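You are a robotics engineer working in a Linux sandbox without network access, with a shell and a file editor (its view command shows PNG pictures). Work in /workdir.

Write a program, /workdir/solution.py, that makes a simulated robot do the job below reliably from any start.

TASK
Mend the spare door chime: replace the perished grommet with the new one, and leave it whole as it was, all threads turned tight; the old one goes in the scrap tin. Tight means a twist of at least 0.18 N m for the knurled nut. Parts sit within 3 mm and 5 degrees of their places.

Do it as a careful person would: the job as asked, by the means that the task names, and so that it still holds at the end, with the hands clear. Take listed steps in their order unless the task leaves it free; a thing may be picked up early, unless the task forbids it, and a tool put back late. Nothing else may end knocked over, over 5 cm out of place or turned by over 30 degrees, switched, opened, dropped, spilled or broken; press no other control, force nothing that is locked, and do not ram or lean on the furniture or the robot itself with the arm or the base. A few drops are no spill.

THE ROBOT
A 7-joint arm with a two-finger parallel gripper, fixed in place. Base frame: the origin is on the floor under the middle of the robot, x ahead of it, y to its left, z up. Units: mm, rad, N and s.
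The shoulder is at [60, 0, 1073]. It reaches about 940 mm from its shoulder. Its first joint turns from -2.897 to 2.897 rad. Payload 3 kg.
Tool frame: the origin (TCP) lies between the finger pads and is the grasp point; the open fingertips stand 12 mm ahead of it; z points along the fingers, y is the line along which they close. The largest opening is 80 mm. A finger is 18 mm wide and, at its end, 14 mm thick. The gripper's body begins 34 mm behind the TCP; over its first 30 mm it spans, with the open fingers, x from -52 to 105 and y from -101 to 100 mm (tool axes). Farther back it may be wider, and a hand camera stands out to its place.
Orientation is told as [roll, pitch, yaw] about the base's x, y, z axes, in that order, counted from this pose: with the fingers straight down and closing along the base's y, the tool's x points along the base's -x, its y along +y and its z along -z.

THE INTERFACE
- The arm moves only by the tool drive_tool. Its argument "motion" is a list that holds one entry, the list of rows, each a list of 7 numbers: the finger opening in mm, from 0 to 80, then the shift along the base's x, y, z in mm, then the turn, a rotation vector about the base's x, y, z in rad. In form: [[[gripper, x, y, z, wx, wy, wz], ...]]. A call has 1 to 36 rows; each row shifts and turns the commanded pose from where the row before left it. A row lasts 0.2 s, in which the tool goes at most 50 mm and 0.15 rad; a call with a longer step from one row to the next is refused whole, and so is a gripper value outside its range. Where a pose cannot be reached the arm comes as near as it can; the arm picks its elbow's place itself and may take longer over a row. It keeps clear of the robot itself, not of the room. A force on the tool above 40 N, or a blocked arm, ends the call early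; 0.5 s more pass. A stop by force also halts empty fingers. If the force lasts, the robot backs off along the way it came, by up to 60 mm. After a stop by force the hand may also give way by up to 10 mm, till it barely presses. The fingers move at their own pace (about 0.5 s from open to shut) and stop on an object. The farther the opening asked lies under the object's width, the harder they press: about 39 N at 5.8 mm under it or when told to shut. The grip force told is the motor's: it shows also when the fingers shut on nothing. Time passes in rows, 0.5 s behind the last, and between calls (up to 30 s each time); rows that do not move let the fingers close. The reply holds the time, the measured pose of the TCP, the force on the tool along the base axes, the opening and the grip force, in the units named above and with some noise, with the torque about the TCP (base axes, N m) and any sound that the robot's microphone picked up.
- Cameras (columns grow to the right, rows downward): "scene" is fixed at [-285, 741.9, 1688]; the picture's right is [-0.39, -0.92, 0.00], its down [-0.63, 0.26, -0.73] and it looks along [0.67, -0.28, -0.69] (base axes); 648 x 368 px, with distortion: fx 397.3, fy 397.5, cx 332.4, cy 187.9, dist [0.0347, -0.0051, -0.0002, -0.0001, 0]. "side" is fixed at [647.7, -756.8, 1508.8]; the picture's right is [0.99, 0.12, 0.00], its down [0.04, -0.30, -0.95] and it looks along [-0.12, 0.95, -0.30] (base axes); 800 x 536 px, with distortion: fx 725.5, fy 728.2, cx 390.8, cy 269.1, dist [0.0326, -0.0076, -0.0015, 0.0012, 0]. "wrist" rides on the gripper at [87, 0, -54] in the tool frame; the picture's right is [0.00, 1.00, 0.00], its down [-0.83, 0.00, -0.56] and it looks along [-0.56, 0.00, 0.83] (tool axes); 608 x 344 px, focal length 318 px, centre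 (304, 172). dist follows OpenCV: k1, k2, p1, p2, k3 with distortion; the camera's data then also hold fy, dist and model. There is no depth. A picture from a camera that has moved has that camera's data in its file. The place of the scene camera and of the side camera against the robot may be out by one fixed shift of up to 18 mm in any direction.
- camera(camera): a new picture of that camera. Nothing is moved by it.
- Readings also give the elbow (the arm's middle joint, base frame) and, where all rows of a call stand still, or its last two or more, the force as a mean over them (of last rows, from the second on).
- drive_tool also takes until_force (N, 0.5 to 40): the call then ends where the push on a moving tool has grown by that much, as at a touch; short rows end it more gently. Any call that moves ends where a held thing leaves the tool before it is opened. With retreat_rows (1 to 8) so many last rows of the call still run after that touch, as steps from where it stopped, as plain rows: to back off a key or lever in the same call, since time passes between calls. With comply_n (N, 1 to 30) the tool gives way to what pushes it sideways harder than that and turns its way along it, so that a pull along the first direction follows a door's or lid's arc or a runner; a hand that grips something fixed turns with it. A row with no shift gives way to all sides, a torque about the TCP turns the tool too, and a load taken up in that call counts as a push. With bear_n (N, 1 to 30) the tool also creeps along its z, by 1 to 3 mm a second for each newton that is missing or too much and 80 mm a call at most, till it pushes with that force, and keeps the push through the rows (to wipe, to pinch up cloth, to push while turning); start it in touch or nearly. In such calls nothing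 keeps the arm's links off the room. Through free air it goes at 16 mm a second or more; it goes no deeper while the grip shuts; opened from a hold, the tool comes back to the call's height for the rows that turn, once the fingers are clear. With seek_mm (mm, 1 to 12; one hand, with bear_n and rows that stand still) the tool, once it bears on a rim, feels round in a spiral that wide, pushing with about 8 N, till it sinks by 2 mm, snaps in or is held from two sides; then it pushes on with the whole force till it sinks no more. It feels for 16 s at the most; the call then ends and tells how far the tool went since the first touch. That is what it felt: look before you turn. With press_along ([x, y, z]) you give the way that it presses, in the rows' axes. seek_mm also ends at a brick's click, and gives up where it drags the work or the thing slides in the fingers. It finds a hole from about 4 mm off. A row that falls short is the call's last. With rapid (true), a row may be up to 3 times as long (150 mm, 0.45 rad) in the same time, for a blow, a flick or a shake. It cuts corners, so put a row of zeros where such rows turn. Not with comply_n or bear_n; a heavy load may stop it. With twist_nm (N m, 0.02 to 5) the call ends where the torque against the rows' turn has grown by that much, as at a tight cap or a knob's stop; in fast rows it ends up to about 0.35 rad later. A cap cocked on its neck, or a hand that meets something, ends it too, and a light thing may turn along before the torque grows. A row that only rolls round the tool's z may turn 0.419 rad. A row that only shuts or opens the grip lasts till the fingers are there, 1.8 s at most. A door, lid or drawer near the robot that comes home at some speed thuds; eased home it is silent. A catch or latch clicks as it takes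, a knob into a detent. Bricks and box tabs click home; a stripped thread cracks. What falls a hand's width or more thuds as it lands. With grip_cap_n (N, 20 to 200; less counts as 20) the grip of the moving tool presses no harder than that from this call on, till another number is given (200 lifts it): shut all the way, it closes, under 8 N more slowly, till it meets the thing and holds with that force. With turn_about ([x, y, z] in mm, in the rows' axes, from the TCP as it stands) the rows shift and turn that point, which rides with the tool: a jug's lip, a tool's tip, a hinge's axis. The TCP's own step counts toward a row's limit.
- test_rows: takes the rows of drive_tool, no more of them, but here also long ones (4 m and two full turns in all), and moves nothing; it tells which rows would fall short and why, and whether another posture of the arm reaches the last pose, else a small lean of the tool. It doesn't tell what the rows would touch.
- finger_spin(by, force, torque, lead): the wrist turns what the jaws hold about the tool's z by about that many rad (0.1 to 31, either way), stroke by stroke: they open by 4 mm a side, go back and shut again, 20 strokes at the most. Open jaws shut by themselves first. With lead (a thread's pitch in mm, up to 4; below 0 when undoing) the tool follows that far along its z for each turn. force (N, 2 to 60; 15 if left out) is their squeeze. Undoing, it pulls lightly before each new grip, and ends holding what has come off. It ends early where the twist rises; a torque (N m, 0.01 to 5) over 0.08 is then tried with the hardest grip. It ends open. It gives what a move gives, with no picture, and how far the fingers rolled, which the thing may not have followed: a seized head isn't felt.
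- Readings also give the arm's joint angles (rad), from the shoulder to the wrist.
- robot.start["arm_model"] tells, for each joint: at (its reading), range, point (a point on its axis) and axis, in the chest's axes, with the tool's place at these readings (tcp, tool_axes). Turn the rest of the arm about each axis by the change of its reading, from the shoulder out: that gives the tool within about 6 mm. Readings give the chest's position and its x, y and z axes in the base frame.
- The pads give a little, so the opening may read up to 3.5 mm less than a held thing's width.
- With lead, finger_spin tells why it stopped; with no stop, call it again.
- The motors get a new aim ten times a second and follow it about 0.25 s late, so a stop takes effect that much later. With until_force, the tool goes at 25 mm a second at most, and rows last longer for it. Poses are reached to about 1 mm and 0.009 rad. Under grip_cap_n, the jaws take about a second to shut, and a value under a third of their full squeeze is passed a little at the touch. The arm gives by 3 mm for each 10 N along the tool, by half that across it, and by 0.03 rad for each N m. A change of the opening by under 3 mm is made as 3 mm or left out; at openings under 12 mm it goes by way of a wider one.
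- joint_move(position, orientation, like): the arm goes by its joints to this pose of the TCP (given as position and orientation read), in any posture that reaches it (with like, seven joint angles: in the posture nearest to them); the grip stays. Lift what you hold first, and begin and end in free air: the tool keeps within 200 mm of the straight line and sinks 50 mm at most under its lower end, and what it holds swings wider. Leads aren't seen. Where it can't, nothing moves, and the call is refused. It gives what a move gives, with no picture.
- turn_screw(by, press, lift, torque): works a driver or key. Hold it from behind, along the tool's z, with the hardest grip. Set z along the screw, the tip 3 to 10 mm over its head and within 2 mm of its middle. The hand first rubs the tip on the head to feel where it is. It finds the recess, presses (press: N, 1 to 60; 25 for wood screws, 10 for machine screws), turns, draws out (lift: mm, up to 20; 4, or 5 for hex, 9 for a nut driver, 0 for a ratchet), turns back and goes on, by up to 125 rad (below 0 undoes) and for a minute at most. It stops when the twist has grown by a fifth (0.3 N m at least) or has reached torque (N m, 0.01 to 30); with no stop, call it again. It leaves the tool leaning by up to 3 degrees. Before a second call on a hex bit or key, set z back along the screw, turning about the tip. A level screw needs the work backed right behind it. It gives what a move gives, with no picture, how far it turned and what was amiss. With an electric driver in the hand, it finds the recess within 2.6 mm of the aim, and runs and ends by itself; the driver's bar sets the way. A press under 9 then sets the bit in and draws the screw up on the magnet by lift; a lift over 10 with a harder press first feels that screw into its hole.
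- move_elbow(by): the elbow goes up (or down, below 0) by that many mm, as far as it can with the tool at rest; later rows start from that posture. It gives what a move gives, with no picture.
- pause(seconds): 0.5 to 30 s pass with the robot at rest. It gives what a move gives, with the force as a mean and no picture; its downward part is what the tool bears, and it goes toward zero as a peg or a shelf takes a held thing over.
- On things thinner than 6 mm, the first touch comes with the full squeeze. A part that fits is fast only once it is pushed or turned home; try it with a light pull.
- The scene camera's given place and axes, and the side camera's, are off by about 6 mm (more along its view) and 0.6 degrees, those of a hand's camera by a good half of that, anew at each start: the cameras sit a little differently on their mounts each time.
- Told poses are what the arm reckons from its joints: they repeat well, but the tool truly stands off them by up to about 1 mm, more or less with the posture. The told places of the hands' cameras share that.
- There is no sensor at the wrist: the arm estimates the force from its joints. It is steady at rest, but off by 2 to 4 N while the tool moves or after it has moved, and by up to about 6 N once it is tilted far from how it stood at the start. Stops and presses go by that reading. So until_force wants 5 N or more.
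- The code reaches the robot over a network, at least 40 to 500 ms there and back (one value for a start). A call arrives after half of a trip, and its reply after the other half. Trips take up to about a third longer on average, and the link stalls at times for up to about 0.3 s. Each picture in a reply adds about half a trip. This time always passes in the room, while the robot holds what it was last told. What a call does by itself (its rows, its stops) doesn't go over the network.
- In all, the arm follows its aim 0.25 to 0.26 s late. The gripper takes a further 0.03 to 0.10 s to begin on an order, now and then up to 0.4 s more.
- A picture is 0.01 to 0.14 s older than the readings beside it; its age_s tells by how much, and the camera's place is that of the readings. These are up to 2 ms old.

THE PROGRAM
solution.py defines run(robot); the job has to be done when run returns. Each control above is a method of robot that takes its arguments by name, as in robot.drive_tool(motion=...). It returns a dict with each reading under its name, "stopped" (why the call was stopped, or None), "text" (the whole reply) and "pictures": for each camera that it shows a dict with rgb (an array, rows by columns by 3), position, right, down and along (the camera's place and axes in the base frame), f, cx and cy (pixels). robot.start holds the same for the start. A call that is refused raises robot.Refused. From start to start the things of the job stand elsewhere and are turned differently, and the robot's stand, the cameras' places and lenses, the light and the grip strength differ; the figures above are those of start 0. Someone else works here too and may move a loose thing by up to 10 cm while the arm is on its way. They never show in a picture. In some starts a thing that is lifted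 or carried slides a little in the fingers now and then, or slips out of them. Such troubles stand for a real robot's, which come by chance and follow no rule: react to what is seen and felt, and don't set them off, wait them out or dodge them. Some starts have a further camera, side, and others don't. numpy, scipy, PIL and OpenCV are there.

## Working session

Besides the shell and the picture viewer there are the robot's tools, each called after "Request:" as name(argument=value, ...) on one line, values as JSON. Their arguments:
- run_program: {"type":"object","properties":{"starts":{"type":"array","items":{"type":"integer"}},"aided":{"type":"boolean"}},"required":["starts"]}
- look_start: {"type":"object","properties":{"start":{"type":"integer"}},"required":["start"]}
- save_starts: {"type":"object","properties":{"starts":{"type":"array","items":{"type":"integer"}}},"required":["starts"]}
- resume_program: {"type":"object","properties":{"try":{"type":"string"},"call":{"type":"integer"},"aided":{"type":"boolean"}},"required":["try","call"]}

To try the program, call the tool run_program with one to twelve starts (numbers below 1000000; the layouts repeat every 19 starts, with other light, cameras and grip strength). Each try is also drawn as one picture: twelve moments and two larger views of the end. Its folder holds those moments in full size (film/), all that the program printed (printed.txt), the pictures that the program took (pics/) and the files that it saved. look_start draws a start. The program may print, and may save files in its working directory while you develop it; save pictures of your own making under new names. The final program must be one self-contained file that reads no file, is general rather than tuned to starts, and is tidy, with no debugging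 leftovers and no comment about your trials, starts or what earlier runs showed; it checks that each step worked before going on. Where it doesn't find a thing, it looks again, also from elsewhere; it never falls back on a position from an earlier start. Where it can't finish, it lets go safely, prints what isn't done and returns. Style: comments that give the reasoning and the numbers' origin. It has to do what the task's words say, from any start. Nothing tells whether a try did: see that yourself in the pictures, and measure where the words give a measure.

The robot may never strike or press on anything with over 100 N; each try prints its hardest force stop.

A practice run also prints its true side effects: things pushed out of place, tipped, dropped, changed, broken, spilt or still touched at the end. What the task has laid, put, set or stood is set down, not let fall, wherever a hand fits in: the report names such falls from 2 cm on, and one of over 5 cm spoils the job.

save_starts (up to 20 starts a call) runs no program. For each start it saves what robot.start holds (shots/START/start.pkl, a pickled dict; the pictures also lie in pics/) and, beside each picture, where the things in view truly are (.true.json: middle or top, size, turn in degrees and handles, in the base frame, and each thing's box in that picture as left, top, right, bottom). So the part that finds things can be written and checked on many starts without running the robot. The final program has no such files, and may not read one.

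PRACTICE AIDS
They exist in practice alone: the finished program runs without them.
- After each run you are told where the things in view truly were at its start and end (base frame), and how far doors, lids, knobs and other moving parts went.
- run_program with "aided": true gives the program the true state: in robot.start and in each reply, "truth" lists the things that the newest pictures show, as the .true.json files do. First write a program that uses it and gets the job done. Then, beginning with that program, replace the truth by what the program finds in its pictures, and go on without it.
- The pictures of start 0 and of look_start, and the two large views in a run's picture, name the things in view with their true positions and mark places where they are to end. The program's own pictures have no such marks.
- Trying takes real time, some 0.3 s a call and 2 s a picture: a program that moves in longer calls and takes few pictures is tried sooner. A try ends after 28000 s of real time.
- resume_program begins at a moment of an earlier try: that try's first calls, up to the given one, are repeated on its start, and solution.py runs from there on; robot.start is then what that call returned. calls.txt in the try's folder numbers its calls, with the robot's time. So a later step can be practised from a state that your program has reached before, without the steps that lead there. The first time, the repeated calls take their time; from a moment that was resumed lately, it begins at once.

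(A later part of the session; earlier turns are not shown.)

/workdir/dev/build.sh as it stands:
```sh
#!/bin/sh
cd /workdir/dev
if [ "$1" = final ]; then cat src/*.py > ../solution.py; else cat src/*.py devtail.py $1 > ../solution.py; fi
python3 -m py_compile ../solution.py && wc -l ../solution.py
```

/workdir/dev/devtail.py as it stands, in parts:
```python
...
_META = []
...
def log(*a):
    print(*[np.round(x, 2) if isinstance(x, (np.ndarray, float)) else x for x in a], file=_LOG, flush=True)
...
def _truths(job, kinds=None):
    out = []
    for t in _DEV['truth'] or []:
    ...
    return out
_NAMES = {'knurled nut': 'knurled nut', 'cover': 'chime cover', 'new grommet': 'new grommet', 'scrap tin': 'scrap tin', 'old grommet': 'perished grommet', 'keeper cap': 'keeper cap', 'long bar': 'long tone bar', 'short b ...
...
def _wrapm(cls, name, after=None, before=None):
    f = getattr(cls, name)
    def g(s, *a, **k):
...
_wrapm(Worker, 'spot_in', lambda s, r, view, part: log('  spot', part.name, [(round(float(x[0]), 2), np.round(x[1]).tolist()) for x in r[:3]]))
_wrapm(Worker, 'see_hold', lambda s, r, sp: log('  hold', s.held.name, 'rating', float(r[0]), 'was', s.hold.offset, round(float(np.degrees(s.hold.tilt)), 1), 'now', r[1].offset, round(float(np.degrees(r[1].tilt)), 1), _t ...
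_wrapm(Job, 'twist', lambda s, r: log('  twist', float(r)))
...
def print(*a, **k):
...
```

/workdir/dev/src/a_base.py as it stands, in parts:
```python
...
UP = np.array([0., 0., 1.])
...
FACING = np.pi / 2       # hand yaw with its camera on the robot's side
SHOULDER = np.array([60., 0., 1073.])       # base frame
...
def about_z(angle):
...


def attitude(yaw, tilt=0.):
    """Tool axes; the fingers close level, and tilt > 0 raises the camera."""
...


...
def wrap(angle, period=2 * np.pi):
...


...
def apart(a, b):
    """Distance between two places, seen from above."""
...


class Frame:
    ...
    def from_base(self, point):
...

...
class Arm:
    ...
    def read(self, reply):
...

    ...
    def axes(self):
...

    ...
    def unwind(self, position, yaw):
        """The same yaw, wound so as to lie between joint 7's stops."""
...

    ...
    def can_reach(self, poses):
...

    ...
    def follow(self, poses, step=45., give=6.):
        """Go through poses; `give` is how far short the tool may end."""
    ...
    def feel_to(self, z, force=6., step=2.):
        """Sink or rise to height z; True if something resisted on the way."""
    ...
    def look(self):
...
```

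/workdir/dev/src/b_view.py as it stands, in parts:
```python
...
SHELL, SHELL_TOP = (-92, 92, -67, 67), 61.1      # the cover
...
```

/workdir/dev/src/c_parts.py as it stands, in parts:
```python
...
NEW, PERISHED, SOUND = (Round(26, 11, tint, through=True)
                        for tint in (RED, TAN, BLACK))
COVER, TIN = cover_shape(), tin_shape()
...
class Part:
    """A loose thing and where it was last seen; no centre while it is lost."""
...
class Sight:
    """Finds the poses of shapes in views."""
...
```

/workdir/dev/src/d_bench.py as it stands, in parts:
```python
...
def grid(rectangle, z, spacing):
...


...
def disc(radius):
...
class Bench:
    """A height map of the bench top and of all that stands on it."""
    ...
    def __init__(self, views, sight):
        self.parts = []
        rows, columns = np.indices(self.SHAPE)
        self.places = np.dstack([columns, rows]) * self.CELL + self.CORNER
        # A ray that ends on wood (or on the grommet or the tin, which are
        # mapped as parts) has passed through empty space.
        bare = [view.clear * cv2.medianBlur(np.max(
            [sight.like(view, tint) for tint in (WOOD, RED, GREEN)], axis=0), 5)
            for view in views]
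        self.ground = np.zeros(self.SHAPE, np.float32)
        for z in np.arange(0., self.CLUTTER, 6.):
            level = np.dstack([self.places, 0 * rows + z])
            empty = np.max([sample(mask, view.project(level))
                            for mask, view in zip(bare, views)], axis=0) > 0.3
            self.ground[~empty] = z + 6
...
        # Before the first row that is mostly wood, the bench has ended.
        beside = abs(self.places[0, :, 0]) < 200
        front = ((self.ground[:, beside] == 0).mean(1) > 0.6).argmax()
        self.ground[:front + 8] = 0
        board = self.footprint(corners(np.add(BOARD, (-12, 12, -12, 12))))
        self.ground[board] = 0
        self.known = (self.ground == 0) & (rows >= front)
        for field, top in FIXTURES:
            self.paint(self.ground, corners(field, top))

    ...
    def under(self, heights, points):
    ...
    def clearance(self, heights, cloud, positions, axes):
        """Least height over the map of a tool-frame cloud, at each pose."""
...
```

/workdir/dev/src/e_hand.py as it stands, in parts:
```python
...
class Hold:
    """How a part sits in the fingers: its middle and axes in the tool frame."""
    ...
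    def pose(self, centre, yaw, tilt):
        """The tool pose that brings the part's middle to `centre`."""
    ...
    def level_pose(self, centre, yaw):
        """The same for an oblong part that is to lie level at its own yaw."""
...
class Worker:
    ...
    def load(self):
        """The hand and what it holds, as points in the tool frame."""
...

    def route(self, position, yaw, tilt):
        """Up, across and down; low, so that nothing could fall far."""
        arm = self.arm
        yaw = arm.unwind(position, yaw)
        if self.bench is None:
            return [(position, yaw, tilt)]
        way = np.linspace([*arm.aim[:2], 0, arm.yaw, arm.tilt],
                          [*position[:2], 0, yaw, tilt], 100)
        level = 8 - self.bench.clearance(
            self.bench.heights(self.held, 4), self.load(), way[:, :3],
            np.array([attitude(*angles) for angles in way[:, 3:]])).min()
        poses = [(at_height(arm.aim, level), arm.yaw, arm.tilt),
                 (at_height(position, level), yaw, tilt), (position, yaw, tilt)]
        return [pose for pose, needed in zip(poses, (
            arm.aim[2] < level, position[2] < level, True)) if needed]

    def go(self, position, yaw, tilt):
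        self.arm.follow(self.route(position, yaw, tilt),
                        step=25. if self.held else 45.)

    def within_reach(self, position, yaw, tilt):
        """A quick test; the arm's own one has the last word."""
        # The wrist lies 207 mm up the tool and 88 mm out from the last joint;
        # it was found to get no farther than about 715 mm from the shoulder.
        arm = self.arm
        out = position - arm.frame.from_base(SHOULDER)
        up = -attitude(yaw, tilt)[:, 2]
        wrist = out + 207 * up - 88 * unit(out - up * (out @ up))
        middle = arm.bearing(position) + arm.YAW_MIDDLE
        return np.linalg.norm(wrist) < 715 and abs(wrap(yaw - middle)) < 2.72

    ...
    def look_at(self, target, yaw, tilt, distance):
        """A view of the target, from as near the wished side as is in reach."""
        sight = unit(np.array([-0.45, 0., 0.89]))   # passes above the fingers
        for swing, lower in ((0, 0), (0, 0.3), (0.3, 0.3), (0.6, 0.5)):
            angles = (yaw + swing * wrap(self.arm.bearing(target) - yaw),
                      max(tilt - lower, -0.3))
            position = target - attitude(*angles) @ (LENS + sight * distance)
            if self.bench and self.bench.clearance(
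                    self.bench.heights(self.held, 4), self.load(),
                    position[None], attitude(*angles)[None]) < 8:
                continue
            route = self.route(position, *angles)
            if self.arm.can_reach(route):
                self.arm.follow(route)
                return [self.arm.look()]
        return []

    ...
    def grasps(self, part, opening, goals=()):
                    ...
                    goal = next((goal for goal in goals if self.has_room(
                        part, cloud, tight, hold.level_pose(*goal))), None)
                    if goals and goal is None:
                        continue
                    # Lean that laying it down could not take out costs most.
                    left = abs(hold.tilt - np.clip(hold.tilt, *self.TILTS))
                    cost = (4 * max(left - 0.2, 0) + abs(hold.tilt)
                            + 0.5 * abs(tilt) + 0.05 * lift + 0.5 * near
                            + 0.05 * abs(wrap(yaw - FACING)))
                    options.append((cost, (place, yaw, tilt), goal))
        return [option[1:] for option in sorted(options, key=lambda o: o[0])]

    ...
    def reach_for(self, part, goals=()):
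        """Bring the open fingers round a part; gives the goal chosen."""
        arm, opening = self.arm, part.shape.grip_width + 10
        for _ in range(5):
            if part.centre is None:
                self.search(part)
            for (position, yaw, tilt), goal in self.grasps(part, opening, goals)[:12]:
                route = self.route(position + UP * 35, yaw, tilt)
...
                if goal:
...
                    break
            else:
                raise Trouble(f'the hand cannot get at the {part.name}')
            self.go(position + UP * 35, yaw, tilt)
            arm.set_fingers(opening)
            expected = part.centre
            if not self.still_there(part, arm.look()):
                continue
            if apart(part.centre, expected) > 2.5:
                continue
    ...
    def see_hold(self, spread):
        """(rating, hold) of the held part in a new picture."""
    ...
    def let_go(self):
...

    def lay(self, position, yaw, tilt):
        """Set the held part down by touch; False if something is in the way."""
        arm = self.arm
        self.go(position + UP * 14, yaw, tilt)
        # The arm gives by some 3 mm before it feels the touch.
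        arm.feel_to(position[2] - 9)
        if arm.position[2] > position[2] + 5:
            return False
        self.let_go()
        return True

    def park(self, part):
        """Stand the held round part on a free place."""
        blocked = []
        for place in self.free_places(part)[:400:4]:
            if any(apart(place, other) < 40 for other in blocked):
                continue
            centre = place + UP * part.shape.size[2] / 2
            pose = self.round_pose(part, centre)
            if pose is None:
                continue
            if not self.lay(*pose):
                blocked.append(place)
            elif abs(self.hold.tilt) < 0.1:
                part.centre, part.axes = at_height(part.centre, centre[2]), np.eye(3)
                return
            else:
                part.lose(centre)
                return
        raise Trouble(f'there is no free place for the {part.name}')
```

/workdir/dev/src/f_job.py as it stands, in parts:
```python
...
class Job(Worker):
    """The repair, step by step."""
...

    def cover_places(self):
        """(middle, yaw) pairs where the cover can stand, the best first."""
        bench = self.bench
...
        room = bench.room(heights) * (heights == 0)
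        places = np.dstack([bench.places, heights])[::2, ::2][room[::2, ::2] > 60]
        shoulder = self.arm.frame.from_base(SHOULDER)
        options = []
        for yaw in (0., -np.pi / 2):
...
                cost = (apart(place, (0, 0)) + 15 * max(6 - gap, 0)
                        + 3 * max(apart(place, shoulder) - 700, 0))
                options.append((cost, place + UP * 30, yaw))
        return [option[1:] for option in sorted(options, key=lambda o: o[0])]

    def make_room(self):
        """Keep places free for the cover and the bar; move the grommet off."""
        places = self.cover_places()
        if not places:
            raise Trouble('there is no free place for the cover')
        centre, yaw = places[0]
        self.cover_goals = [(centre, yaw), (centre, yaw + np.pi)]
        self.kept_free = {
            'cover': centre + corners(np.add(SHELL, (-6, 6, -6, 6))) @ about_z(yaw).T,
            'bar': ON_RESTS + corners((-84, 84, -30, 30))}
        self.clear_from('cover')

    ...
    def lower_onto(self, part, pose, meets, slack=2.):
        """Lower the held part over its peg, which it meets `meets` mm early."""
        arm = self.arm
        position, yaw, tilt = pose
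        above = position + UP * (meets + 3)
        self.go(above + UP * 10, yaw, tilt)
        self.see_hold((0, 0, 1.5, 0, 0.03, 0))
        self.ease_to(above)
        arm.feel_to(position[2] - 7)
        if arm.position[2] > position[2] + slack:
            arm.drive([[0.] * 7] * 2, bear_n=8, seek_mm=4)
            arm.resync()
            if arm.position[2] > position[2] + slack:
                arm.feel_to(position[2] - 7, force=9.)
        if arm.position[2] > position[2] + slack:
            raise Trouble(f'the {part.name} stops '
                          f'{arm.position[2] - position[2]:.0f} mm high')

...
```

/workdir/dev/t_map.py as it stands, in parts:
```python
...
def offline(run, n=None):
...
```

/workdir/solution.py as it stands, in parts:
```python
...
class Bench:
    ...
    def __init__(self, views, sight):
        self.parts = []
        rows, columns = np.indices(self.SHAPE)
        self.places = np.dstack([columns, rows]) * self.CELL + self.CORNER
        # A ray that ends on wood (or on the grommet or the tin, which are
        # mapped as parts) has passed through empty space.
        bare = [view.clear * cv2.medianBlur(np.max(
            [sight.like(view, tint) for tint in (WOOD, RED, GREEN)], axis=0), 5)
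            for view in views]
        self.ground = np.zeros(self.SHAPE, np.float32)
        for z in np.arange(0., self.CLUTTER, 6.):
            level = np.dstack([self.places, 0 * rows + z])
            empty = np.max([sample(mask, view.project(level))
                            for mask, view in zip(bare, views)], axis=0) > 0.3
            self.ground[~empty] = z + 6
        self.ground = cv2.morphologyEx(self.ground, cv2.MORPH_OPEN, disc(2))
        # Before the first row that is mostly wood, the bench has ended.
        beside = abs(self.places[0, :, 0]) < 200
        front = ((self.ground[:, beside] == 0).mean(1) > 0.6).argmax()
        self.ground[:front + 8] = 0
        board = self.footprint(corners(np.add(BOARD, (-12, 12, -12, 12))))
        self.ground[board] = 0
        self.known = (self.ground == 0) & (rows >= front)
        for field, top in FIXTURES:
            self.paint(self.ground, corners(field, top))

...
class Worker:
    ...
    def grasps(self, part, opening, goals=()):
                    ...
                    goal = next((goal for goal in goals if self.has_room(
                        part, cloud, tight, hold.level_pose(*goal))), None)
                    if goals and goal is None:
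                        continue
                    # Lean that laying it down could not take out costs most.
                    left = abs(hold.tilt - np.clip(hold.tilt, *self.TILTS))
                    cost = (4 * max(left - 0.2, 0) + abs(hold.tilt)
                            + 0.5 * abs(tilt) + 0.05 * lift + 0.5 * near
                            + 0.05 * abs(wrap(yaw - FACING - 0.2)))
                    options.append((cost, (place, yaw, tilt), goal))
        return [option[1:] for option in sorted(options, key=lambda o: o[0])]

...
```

View /tmp/a.png

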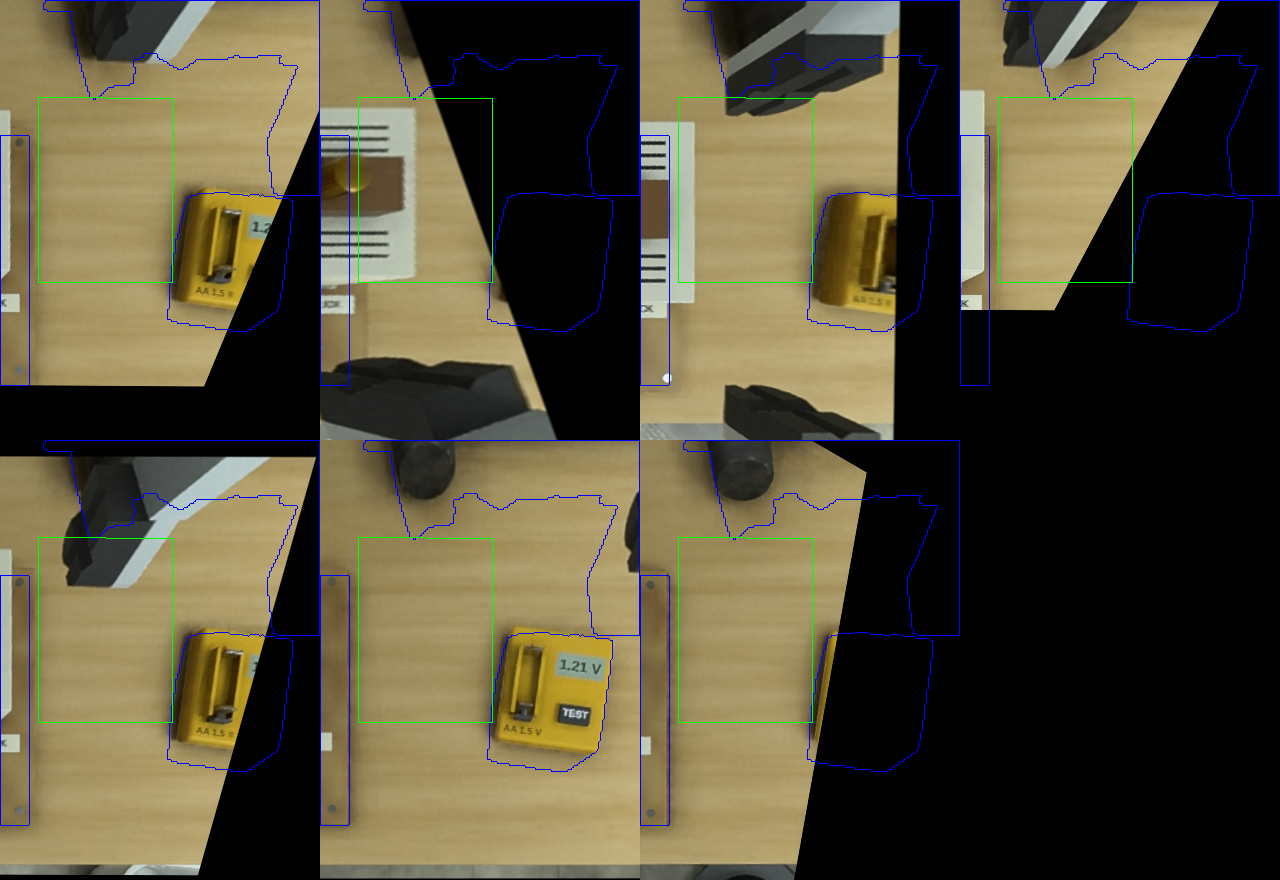

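```bash
cd /workdir/dev; python3 - <<'E'
import re
p='src/f_job.py'; s=open(p).read()
old=s[s.index("    def cover_places(self):"):s.index("    def make_room(self):")]
new='''    def cover_places(self):
        """(middle, yaw) pairs where the cover can stand, the best first."""
        bench = self.bench
        heights = bench.heights(self.new)
        room = bench.room(heights) * (heights == 0)
        places = np.dstack([bench.places, heights])[::2, ::2][room[::2, ::2] > 60]
        shoulder = self.arm.frame.from_base(SHOULDER)
        options = []
        for yaw in (0., -np.pi / 2):
            foot = grid(np.add(SHELL, (4, -4, 4, -4)), 0, 12.) @ about_z(yaw).T
            gaps = bench.under(room, places[:, None] + foot).min(1) - 4
            for place, gap in zip(places[gaps > -2], gaps[gaps > -2]):
                cost = (apart(place, (0, 0)) + 15 * max(6 - gap, 0)
                        + 3 * max(apart(place, shoulder) - 700, 0))
                options.append((cost, place + UP * 30, yaw))
        return [option[1:] for option in sorted(options, key=lambda o: o[0])]

'''
s=s.replace(old,new); open(p,'w').write(s)
p='src/d_bench.py'; s=open(p).read()
s=s.replace('''        self.ground = cv2.morphologyEx(self.ground, cv2.MORPH_OPEN, disc(2))
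''','''        # Specks go, and so does a rim of 2 mm that blur and shadow have added.
        self.ground = cv2.dilate(cv2.erode(self.ground, disc(3)), disc(2))
''')
open(p,'w').write(s)
p='src/e_hand.py'; s=open(p).read()
s=s.replace("wrap(yaw - FACING - 0.2)","wrap(yaw - FACING)")
s=s.replace('''                route = self.route(position + UP * 35, yaw, tilt)
                if arm.can_reach(route + [(position, *route[-1][1:])]):
                    break
''','''                route = self.route(position + UP * 35, yaw, tilt)
                route.append((position, *route[-1][1:]))
                if goal:
                    hold = Hold(part.centre, part.axes, position, attitude(yaw, tilt))
                    end, *angles = hold.level_pose(*goal)
                    angles[0] = arm.unwind(end, angles[0])
                    route += [(end + UP * 80, *angles), (end, *angles)]
                if arm.can_reach(route):
                    break
''')
open(p,'w').write(s)
E
cat > t_cp.py <<'E'
from t_map import *
class A: pass
for run in '015_start0 011_start2 011_start3 011_start7 011_start11 011_start12'.split():
    M,fr,views=offline('/workdir/runs/'+run)
    j=Job.__new__(Job); j.sight=Sight(views); j.bench=Bench(views,j.sight); j.arm=A(); j.arm.frame=fr
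    j.new=Part('n',NEW); tin=Part('t',TIN,(-258,-97,14)); j.bench.parts=[tin]
    print(run,[(p.round().tolist(),round(y,2)) for p,y in j.cover_places()[:3]])
E
python3 t_cp.py
```

```text
015_start0 [([200.0, 4.0, 30.0], -1.57), ([200.0, 8.0, 30.0], -1.57), ([200.0, 12.0, 30.0], -1.57)]
011_start2 [([-216.0, 40.0, 30.0], -1.57), ([-220.0, 40.0, 30.0], -1.57), ([-220.0, 44.0, 30.0], -1.57)]
011_start3 [([-216.0, 40.0, 30.0], -1.57), ([-220.0, 40.0, 30.0], -1.57), ([-220.0, 44.0, 30.0], -1.57)]
011_start7 [([196.0, 0.0, 30.0], -1.57), ([196.0, -4.0, 30.0], -1.57), ([196.0, 4.0, 30.0], -1.57)]
011_start11 [([-216.0, 40.0, 30.0], -1.57), ([-220.0, 40.0, 30.0], -1.57), ([-220.0, 44.0, 30.0], -1.57)]
011_start12 [([196.0, 0.0, 30.0], -1.57), ([196.0, -4.0, 30.0], -1.57), ([196.0, 4.0, 30.0], -1.57)]
```

```bash
cd /workdir/dev; python3 - <<'E'
p='src/d_bench.py'; s=open(p).read()
s=s.replace('''            self.ground[~empty] = z + 6
''','''            # Tools lie on the bench: what is free up to 24 mm is free above.
            self.ground[~empty & ((z < 25) | (self.ground > 0))] = z + 6
''')
open(p,'w').write(s)
E
python3 t_cp.py;  python3 t_map.py 015_start0 011_start2 011_start3 011_start7 011_start11 011_start12
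```

```text
015_start0 [([200.0, 0.0, 30.0], -1.57), ([200.0, -4.0, 30.0], -1.57), ([200.0, 4.0, 30.0], -1.57)]
011_start2 [([-216.0, 40.0, 30.0], -1.57), ([-220.0, 40.0, 30.0], -1.57), ([-220.0, 44.0, 30.0], -1.57)]
011_start3 [([-216.0, 40.0, 30.0], -1.57), ([-220.0, 40.0, 30.0], -1.57), ([-220.0, 44.0, 30.0], -1.57)]
011_start7 [([200.0, 0.0, 30.0], -1.57), ([200.0, -4.0, 30.0], -1.57), ([200.0, 4.0, 30.0], -1.57)]
011_start11 [([-216.0, 40.0, 30.0], -1.57), ([-220.0, 40.0, 30.0], -1.57), ([-220.0, 44.0, 30.0], -1.57)]
011_start12 [([200.0, 0.0, 30.0], -1.57), ([200.0, -4.0, 30.0], -1.57), ([200.0, 4.0, 30.0], -1.57)]
015_start0 [ 142.91 -680.45  173.32]
011_start2 [  -7.54 -580.3   172.72]
011_start3 [  92.17 -580.48  173.34]
011_start7 [  50.85 -663.17  172.07]
011_start11 [  -7.39 -580.42  173.32]
011_start12 [ 142.7  -680.66  172.69]
```

View /tmp/a.png

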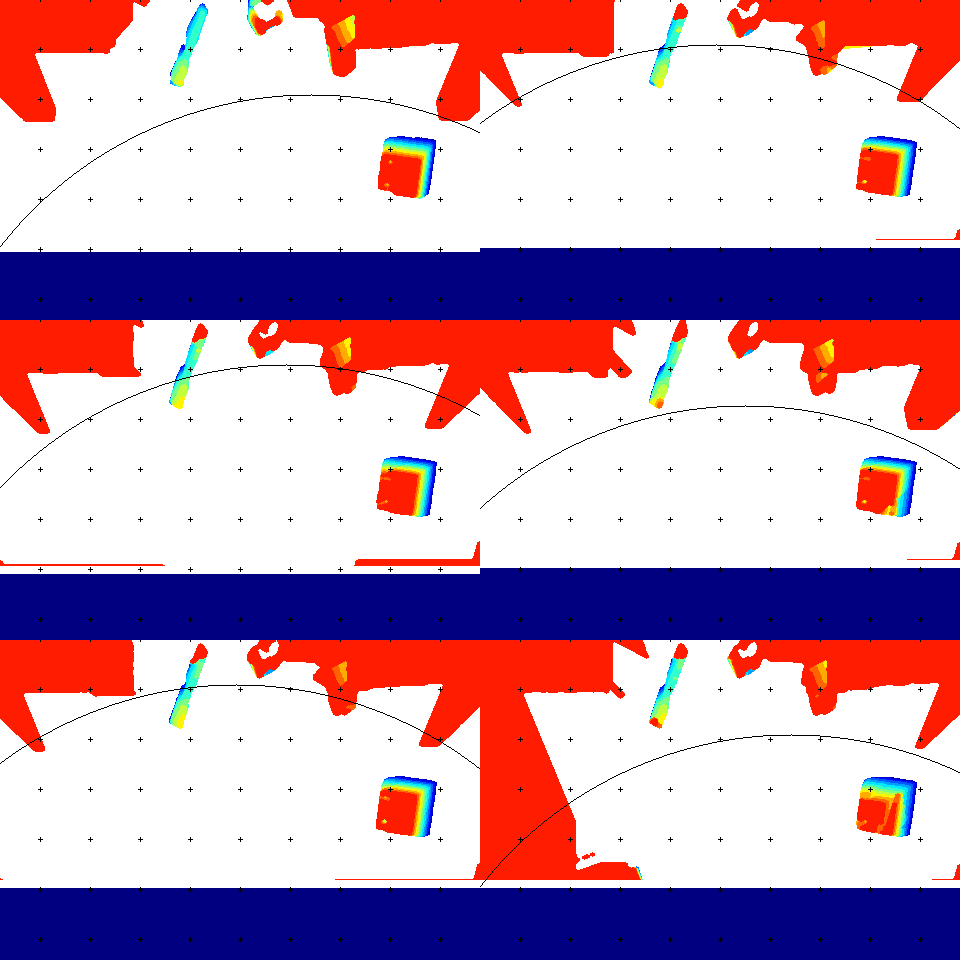

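```bash
cd /workdir/dev; sed -i 's/self.ground\[:front + 8\] = 0/self.ground[:front + 14] = 0/' src/d_bench.py; sed -i 's/places = np.dstack(\[bench.places, heights\])\[::2, ::2\]\[room\[::2, ::2\] > 60\]/places = np.dstack([bench.places, heights])[::2][room[::2] > 60]/' src/f_job.py; python3 t_cp.py; ./build.sh
```

```text
015_start0 [([202.0, 0.0, 30.0], -1.57), ([202.0, -4.0, 30.0], -1.57), ([202.0, 4.0, 30.0], -1.57)]
011_start2 [([-216.0, 40.0, 30.0], -1.57), ([-218.0, 40.0, 30.0], -1.57), ([202.0, 44.0, 30.0], -1.57)]
011_start3 [([-216.0, 40.0, 30.0], -1.57), ([-218.0, 40.0, 30.0], -1.57), ([202.0, 44.0, 30.0], -1.57)]
011_start7 [([200.0, 0.0, 30.0], -1.57), ([200.0, -4.0, 30.0], -1.57), ([200.0, 4.0, 30.0], -1.57)]
011_start11 [([-216.0, 40.0, 30.0], -1.57), ([-218.0, 40.0, 30.0], -1.57), ([-218.0, 44.0, 30.0], -1.57)]
011_start12 [([200.0, 0.0, 30.0], -1.57), ([200.0, -4.0, 30.0], -1.57), ([200.0, 4.0, 30.0], -1.57)]
1641 ../solution.py
```

Request:
run_program(starts=[0], aided=true)

```text
start 0: the program ran to its end; ended at 302 s after 109 calls; force stops 0; side effects: chime cover is still touched; picture: runs/016_start0/film.png
truly, at the start (base frame, mm): new grommet middle [338.0, 516.0, 917.0], turned 113.0 degrees; chime cover middle [441.0, 582.0, 945.0], turned -45.0 degrees; knurled nut middle [441.0, 582.0, 984.0], turned -45.0 degrees; chime scrap top [189.0, 696.0, 904.0], turned -24.0 degrees; scrap tin middle [189.0, 696.0, 914.0], turned -24.0 degrees
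truly, at the end (base frame, mm): new grommet middle [338.0, 516.0, 917.0], turned 113.0 degrees; long tone bar middle [411.0, 552.0, 936.0], turned -45.0 degrees; short tone bar middle [470.0, 612.0, 936.0], turned -45.0 degrees; chime cover middle [584.0, 439.0, 930.0], turned -135.0 degrees; keeper cap middle [378.0, 585.0, 946.0], turned -45.0 degrees; keeper cap middle [443.0, 520.0, 946.0], turned -45.0 degrees; keeper cap middle [443.0, 639.0, 946.0], turned -45.0 degrees; keeper cap middle [497.0, 585.0, 946.0], turned -45.0 degrees; knurled nut middle [330.0, 637.0, 921.0], turned -65.0 degrees; chime scrap top [189.0, 696.0, 904.0], turned -24.0 degrees; battery tester spring contact middle [612.0, 331.0, 925.0], slid to -0.0 (shut 0.0, open 6.0); battery tester middle [649.0, 324.0, 915.0], turned -53.0 degrees; battery tester button middle [641.0, 293.0, 920.0], slid to -0.0 (shut 0.0, open 2.0); rubber mallet middle [833.0, 508.0, 929.0], turned 143.0 degrees; workbench right drawer middle [585.0, 455.0, 731.0], slid to 0.0 (shut 0.0, open 370.0); tape measure middle [663.0, 734.0, 933.0], turned 165.0 degrees
truly, parts that move: battery tester spring contact slides from 0 (shut) to 6 (open) mm: -0 at the start, -0 to -0 on the way, -0 at the end; battery tester button slides from 0 (shut) to 2 (open) mm: -0 at the start, -0 to -0 on the way, -0 at the end; anchors drawer of the organizer slides from 0 (shut) to 110 (open) mm: 0 at the start, 0 to 0 on the way, 0 at the end; faucet drawer of the organizer slides from 0 (shut) to 110 (open) mm: 0 at the start, 0 to 0 on the way, 0 at the end; washers drawer of the organizer slides from 0 (shut) to 110 (open) mm: -0 at the start, -0 to -0 on the way, -0 at the end; spare drawer of the organizer slides from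 0 (shut) to 110 (open) mm: 0 at the start, 0 to 0 on the way, 0 at the end; felt drawer of the organizer slides from 0 (shut) to 110 (open) mm: 0 at the start, 0 to 0 on the way, 0 at the end; workbench right drawer slides from 0 (shut) to 370 (open) mm: 0 at the start, 0 to 0 on the way, 0 at the end
undo the nut: the part left the fingers
lift the cover off: something lies where the cover is to stand
last: lift the cover off
```

```bash
cd /workdir; grep -v '^#     miss' runs/016_start0/log.txt | sed -n '/== undo the nut/,$p' | cut -c1-330
```

```text
== undo the nut call 74
  go [  0.    0.  107.5] 90 0
# 75 drive_ 12 t 87.9 [ 5.00e-01 -1.00e-01  1.08e+02] F [-2.4, 0.4, -1.2] Tz -0.12 w 80.0  
# 76 drive_ 2 t 89.4 [  0.5  -0.3 107.8] F [-2.1, 0.2, -1.3] Tz -0.08 w 35.8  
# 77 drive_ 2 t 90.6 [ 0.6 -0.5 88.7] F [-0.8, 0.7, 0.5] Tz 0.05 w 35.8  
# 78 finger  t 142.0 [-0.7 -0.2 92.7] F [0.2, 1.7, -1.3] Tz -0.12 w 39.0 {'by': -12.6, 'lead': np.float64(-1.0), 'force': 45} fingers rolled: -12.601 | strokes: 5
# 79 drive_ 2 t 143.1 [-0.7 -0.2 92.7] F [0.3, 1.7, -1.3] Tz -0.11 w 36.2  
# 80 drive_ 27 t 149.2 [ 0.  -0.3 91.4] F [-0.8, 0.5, -0.8] Tz 0.07 w 36.2  
# 81 finger  t 201.0 [-0.2 -0.2 95.6] F [0.4, -0.1, -2.7] Tz -0.14 w 40.6 {'by': -12.6, 'lead': np.float64(-1.0), 'force': 25} fingers rolled: -12.601 | strokes: 5
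# 82 drive_ 2 t 202.5 [-0.3 -0.1 95.6] F [0.3, -0.1, -2.7] Tz -0.14 w 36.5  
# 83 drive_ 27 t 208.6 [-0.4  0.2 92.7] F [0.4, 0.6, -1.0] Tz -0.02 w 36.5  
# 84 finger  t 260.8 [-0.6 -0.1 96.3] F [0.5, 0.3, 0.4] Tz 0.04 w 40.6 {'by': -12.6, 'lead': np.float64(-1.0), 'force': 25} fingers rolled: -12.601 | strokes: 5
# 85 drive_ 27 t 266.9 [-0.  -0.2 94.4] F [0.6, -0.4, -1.3] Tz -0.03 w 36.5  
# 86 drive_ 2 t 268.2 [-0.2  0.  94. ] F [-0.6, 1.5, -1.2] Tz -0.04 w 25.3  
# 87 drive_ 5 t 270.1 [ -0.6  -0.2 104.7] F [0.6, 0.6, -1.5] Tz -0.14 w 25.3 {'until_force': 10.0} 
# 88 drive_ 1 t 271.0 [ -0.5   0.2 107.8] F [0.2, 0.3, -2.1] Tz -0.15 w 25.3  
# 89 drive_ 2 t 272.1 [-5.000e-01  1.000e-01  1.075e+02] F [0.2, 0.3, -2.0] Tz -0.14 w 25.3  
# 90 drive_ 1 t 273.0 [-5.000e-01  1.000e-01  1.075e+02] F [0.2, 0.3, -2.1] Tz -0.13 w 25.3  
# 91 camera wrist
  hold knurled nut rating 0.62 was [-0.13  0.    6.7 ] -0.1 now [-0.13  0.    5.99] 0.9 true-est [ 0.8 -0.4  1.7] tilt 0 yaw 7
  go [-168.02  -60.03   27.49] 60 1
# 93 drive_ 12 t 275.6 [-160.7  -57.4  106.4] F [0.6, 0.5, -1.0] Tz 0.0 w 0.0  heard: thud | stopped in row 8: the held thing left the tool; the commanded pose is now the measured one
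!! undo the nut: the part left the fingers
== lift the cover off call 93
  go [  0.    0.  110.5] 0 0
# 95 drive_ 9 t 278.3 [-1.00e-01  1.00e-01  1.11e+02] F [-1.1, 0.3, -2.2] Tz 0.01 w 0.0  
# 96 drive_ 2 t 279.6 [  0.4   0.  111. ] F [-1.0, 0.8, -2.0] Tz -0.03 w 49.6  
# 97 drive_ 1 t 280.5 [  0.4   0.  111. ] F [-1.1, 0.7, -2.0] Tz -0.04 w 49.6  
# 98 camera wrist
  still cover True rating 0.71 [-0.26 -0.25 45.  ] true-est [1.3 0.8 0.2] tilt 0 yaw 0
# 99 drive_ 1 t 281.7 [-0.  -0.1 91.3] F [-0.1, 1.3, -1.0] Tz 0.07 w 49.6  
# 100 drive_ 4 t 283.2 [ 0.2  0.1 75.5] F [-0.1, 1.6, 0.1] Tz 0.14 w 49.6 {'until_force': 6.0} 
# 101 drive_ 1 t 284.2 [ 0.1  0.2 75.8] F [-0.1, 1.6, 0.2] Tz 0.13 w 49.6  
# 102 camera wrist
  still cover True rating 0.55 [-0.13 -0.41 45.  ] true-est [1.2 0.9 0.2] tilt 0 yaw 0
# 103 drive_ 2 t 285.9 [ 0.2  0.1 75.7] F [-0.1, 1.7, -0.4] Tz 0.1 w 40.0  
# 104 drive_ 1 t 286.8 [ 0.2  0.1 75.6] F [-0.7, 0.1, 1.5] Tz -0.02 w 40.0  
# 105 camera wrist
  hold cover rating 0.54 was [ 0.25  0.   30.65] 0.1 now [ 0.33  0.   30.65] -0.2 true-est [1.2 0.4 0.3] tilt 0 yaw 0
# 106 drive_ 5 t 288.8 [ -0.   -0.2 115.7] F [-0.5, 0.6, -4.7] Tz -0.1 w 40.0  
  go [202.    -0.25  74.65] -90 0
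# 107 drive_ 36 t 296.7 [171.9  -0.4 154.2] F [-2.0, 1.5, -2.5] Tz -0.15 w 39.7  
# 108 drive_ 10 t 299.4 [ 2.025e+02 -1.000e-01  7.510e+01] F [-1.1, 0.6, -2.0] Tz 0.0 w 39.7  
# 109 drive_ 12 t 301.5 [2.021e+02 1.000e-01 6.780e+01] F [-0.3, 1.5, -0.5] Tz 0.15 w 39.7 {'until_force': 6.0} stopped in row 7: the force on the tool changed by as much as was asked; the commanded pose now lies on the row's line, as far along as the tool got
!! lift the cover off: something lies where the cover is to stand
```

View /workdir/runs/016_start0/film.png

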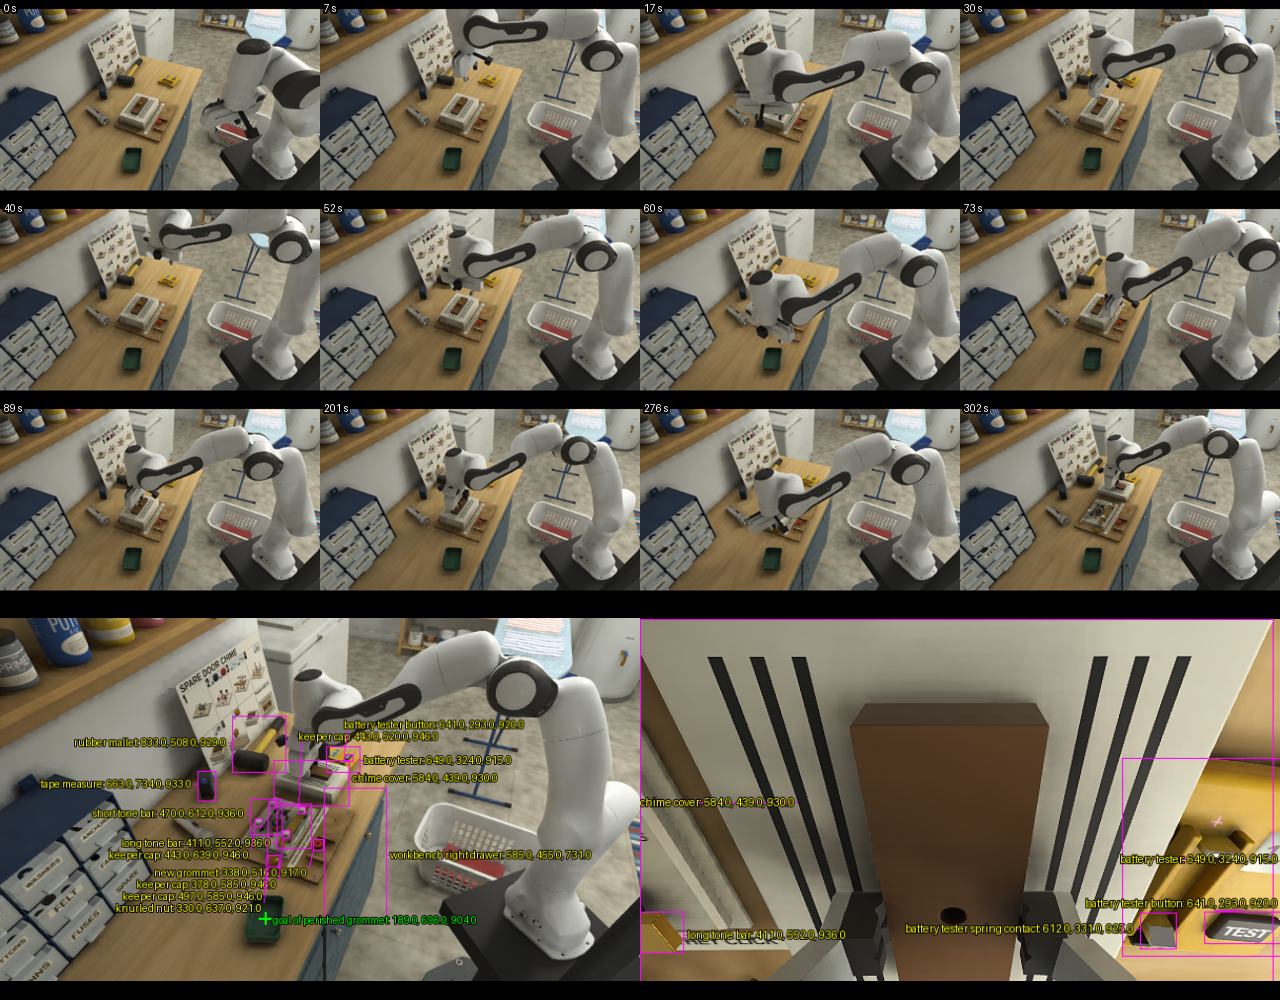

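```bash
cd /workdir/dev; python3 - <<'E'
p='src/e_hand.py'; s=open(p).read()
old=s[s.index("    def route(self, position, yaw, tilt):"):s.index("    def within_reach(")]
new='''    def route(self, position, yaw, tilt):
        """Up, across and down; low, so that nothing could fall far."""
        arm = self.arm
        start = np.array([*arm.aim, arm.yaw, arm.tilt])
        end = np.array([*position, arm.unwind(position, yaw), tilt])
        legs = int(max(apart(start, end) / 40, abs(end[3] - start[3]) / 0.4)) + 1
        way = np.linspace(start, end, 10 * legs + 1)
        if self.bench:
            short = 10 - self.bench.clearance(
                self.bench.heights(self.held, 6), self.load(), way[:, :3],
                np.array([attitude(*angles) for angles in way[:, 3:]]))
            # Both ends of a leg lie as high as its highest obstacle asks.
            way[:, 2] = np.maximum(way[:, 2], ndimage.maximum_filter1d(
                way[:, 2] + short, 21))
        return [(pose[:3], *pose[3:]) for pose in (*way[::10], end)]

    def travel(self, route):
        """Follow a route; its corners are stops, so that none is cut."""
        for poses in (route[:1], route[1:-1], route[-1:]):
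            position, yaw, tilt = poses[-1]
            if max(*abs(position - self.arm.aim), 100 * abs(yaw - self.arm.yaw),
                   100 * abs(tilt - self.arm.tilt)) > 0.2:
                self.arm.follow(poses, step=20. if self.held else 45.)

    def go(self, position, yaw, tilt):
        self.travel(self.route(position, yaw, tilt))

'''
s=s.replace(old,new)
s=s.replace('''                self.arm.follow(route)
                return [self.arm.look()]''','''                self.travel(route)
                return [self.arm.look()]''')
old=s[s.index("    def lay(self, position, yaw, tilt):"):s.index("    def park(self, part):")]
new='''    def lay(self, position, yaw, tilt):
        """Set the held part down by touch; False if something is in the way."""
        arm = self.arm
        self.go(position + UP * 20, yaw, tilt)
        self.see_hold((0, 0, 4, 0, 0.06, 0))
        # The arm gives by some 3 mm before it feels the touch.
        arm.feel_to(position[2] - 9)
        if arm.position[2] > position[2] + 12:
            return False
        self.let_go()
        return True

'''
s=s.replace(old,new)
open(p,'w').write(s)

p='src/f_job.py'; s=open(p).read()
s=s.replace("        self.see_hold((0, 0, 1.5, 0, 0.03, 0))\n","        self.see_hold((0, 0, 4, 0, 0.06, 0))\n")
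open(p,'w').write(s)

p='devtail.py'; s=open(p).read()
a=s.index("_wrapm(Worker, 'see_hold'"); b=s.index("\n",a)
s=s[:a]+'''def _tool_true(s):
    near = s.arm.position
    c = [t for t in _truths(s) if t[0] == _NAMES[s.held.name]]
    if not c: return 'no truth'
    t = min(c, key=lambda t: np.linalg.norm(t[1] - near))
    return f'TRUE {np.round((t[1] - near) @ s.arm.axes, 1)} tilt {t[2]} yaw {t[3]} (hand yaw {np.degrees(s.arm.yaw):.0f} tilt {np.degrees(s.arm.tilt):.0f} w {s.arm.width})'
_wrapm(Worker, 'see_hold', lambda s, r, *a, **k: (log('  hold', s.held.name, 'rating', float(r[0]), 'was', s.hold.offset, round(float(np.degrees(s.hold.tilt)), 1), 'now', r[1].offset, round(float(np.degrees(r[1].tilt)), 1), _tool_true(s)), _META[-1].update(held=s.held.name, offset=s.hold.offset.copy(), hold_axes=s.hold.axes.copy())))'''+s[b:]
open(p,'w').write(s)
E
./build.sh
```

```text
1655 ../solution.py
```

Request:
run_program(starts=[0,1], aided=true)

```text
start 0: the program ran to its end; ended at 412 s after 197 calls; force stops 0; side effects: none; picture: runs/017_start0/film.png
truly, at the start (base frame, mm): new grommet middle [338.0, 516.0, 917.0], turned 113.0 degrees; chime cover middle [441.0, 582.0, 945.0], turned -45.0 degrees; knurled nut middle [441.0, 582.0, 984.0], turned -45.0 degrees; chime scrap top [189.0, 696.0, 904.0], turned -24.0 degrees; scrap tin middle [189.0, 696.0, 914.0], turned -24.0 degrees
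truly, at the end (base frame, mm): new grommet middle [466.0, 369.0, 905.0], turned 38.0 degrees; grommet middle [443.0, 520.0, 928.0], turned -45.0 degrees; long tone bar middle [411.0, 553.0, 936.0], turned -45.0 degrees; short tone bar middle [470.0, 612.0, 936.0], turned -45.0 degrees; chime cover middle [584.0, 439.0, 930.0], turned -135.0 degrees; keeper cap middle [229.0, 607.0, 907.0], turned -45.0 degrees; keeper cap middle [432.0, 426.0, 919.0], turned -75.0 degrees; keeper cap middle [443.0, 639.0, 946.0], turned -45.0 degrees; keeper cap middle [497.0, 585.0, 946.0], turned -45.0 degrees; knurled nut middle [279.0, 658.0, 909.0], turned -68.0 degrees; chime scrap top [189.0, 696.0, 904.0], turned -24.0 degrees; battery tester spring contact middle [612.0, 331.0, 925.0], slid to -0.0 (shut 0.0, open 6.0); battery tester middle [649.0, 324.0, 915.0], turned -53.0 degrees; battery tester button middle [641.0, 293.0, 920.0], slid to -0.0 (shut 0.0, open 2.0); workbench right drawer middle [585.0, 455.0, 731.0], slid to 0.0 (shut 0.0, open 370.0); rubber mallet middle [833.0, 508.0, 929.0], turned 143.0 degrees
truly, parts that move: battery tester spring contact slides from 0 (shut) to 6 (open) mm: -0 at the start, -0 to -0 on the way, -0 at the end; battery tester button slides from 0 (shut) to 2 (open) mm: -0 at the start, -0 to -0 on the way, -0 at the end; anchors drawer of the organizer slides from 0 (shut) to 110 (open) mm: 0 at the start, 0 to 0 on the way, 0 at the end; faucet drawer of the organizer slides from 0 (shut) to 110 (open) mm: 0 at the start, 0 to 0 on the way, 0 at the end; washers drawer of the organizer slides from 0 (shut) to 110 (open) mm: -0 at the start, -0 to -0 on the way, -0 at the end; spare drawer of the organizer slides from 0 (shut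) to 110 (open) mm: 0 at the start, 0 to 0 on the way, 0 at the end; felt drawer of the organizer slides from 0 (shut) to 110 (open) mm: 0 at the start, 0 to 0 on the way, 0 at the end; workbench right drawer slides from 0 (shut) to 370 (open) mm: 0 at the start, 0 to 0 on the way, 0 at the end
lift the tone bar off: the hand cannot get at the long bar
lift the tone bar off: the hand cannot get at the long bar
lift the tone bar off: the hand cannot get at the long bar
lift the tone bar off: the hand cannot get at the long bar
last: lift the tone bar off

start 1: the program ran to its end; ended at 417 s after 184 calls; force stops 0; side effects: none; picture: runs/017_start1/film.png
truly, at the start (base frame, mm): new grommet middle [498.0, 360.0, 917.0], turned 159.0 degrees; chime cover middle [511.0, 511.0, 945.0], turned -45.0 degrees; knurled nut middle [511.0, 511.0, 984.0], turned -45.0 degrees; chime scrap top [248.0, 629.0, 904.0], turned -64.0 degrees; scrap tin middle [248.0, 629.0, 914.0], turned -64.0 degrees
truly, at the end (base frame, mm): new grommet middle [498.0, 360.0, 917.0], turned 159.0 degrees; grommet middle [514.0, 568.0, 928.0], turned -45.0 degrees; grommet middle [568.0, 514.0, 928.0], turned -45.0 degrees; short tone bar middle [541.0, 541.0, 936.0], turned -45.0 degrees; chime cover middle [652.0, 369.0, 930.0], turned -135.0 degrees; keeper cap middle [542.0, 297.0, 907.0], turned 75.0 degrees; keeper cap middle [514.0, 568.0, 946.0], turned -45.0 degrees; keeper cap middle [568.0, 514.0, 946.0], turned -45.0 degrees; knurled nut middle [351.0, 587.0, 909.0], turned -68.0 degrees; battery tester spring contact middle [682.0, 260.0, 925.0], slid to -0.0 (shut 0.0, open 6.0); battery tester middle [720.0, 253.0, 915.0], turned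 -53.0 degrees; battery tester button middle [712.0, 222.0, 920.0], slid to -0.0 (shut 0.0, open 2.0); workbench right drawer middle [656.0, 384.0, 731.0], slid to 0.0 (shut 0.0, open 370.0); rubber mallet middle [904.0, 437.0, 929.0], turned 143.0 degrees; tape measure middle [734.0, 663.0, 933.0], turned 165.0 degrees; torch middle [585.0, 727.0, 922.0], turned -155.0 degrees
truly, parts that move: battery tester spring contact slides from 0 (shut) to 6 (open) mm: -0 at the start, -0 to -0 on the way, -0 at the end; anchors drawer of the organizer slides from 0 (shut) to 110 (open) mm: 0 at the start, 0 to 0 on the way, 0 at the end; faucet drawer of the organizer slides from 0 (shut) to 110 (open) mm: 0 at the start, 0 to 0 on the way, 0 at the end; washers drawer of the organizer slides from 0 (shut) to 110 (open) mm: -0 at the start, -0 to -0 on the way, -0 at the end; spare drawer of the organizer slides from 0 (shut) to 110 (open) mm: 0 at the start, 0 to 0 on the way, 0 at the end; felt drawer of the organizer slides from 0 (shut) to 110 (open) mm: 0 at the start, 0 to 0 on the way, 0 at the end; battery tester button slides from 0 (shut) to 2 (open) mm: -0 at the start, -0 to -0 on the way, -0 at the end; workbench right drawer slides from 0 (shut) to 370 (open) mm: 0 at the start, 0 to 0 on the way, 0 at the end
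lift the tone bar off: the hand cannot get at the long bar
lift the tone bar off: the hand cannot get at the long bar
lift the tone bar off: the hand cannot get at the long bar
lift the tone bar off: the hand cannot get at the long bar
last: lift the tone bar off
```

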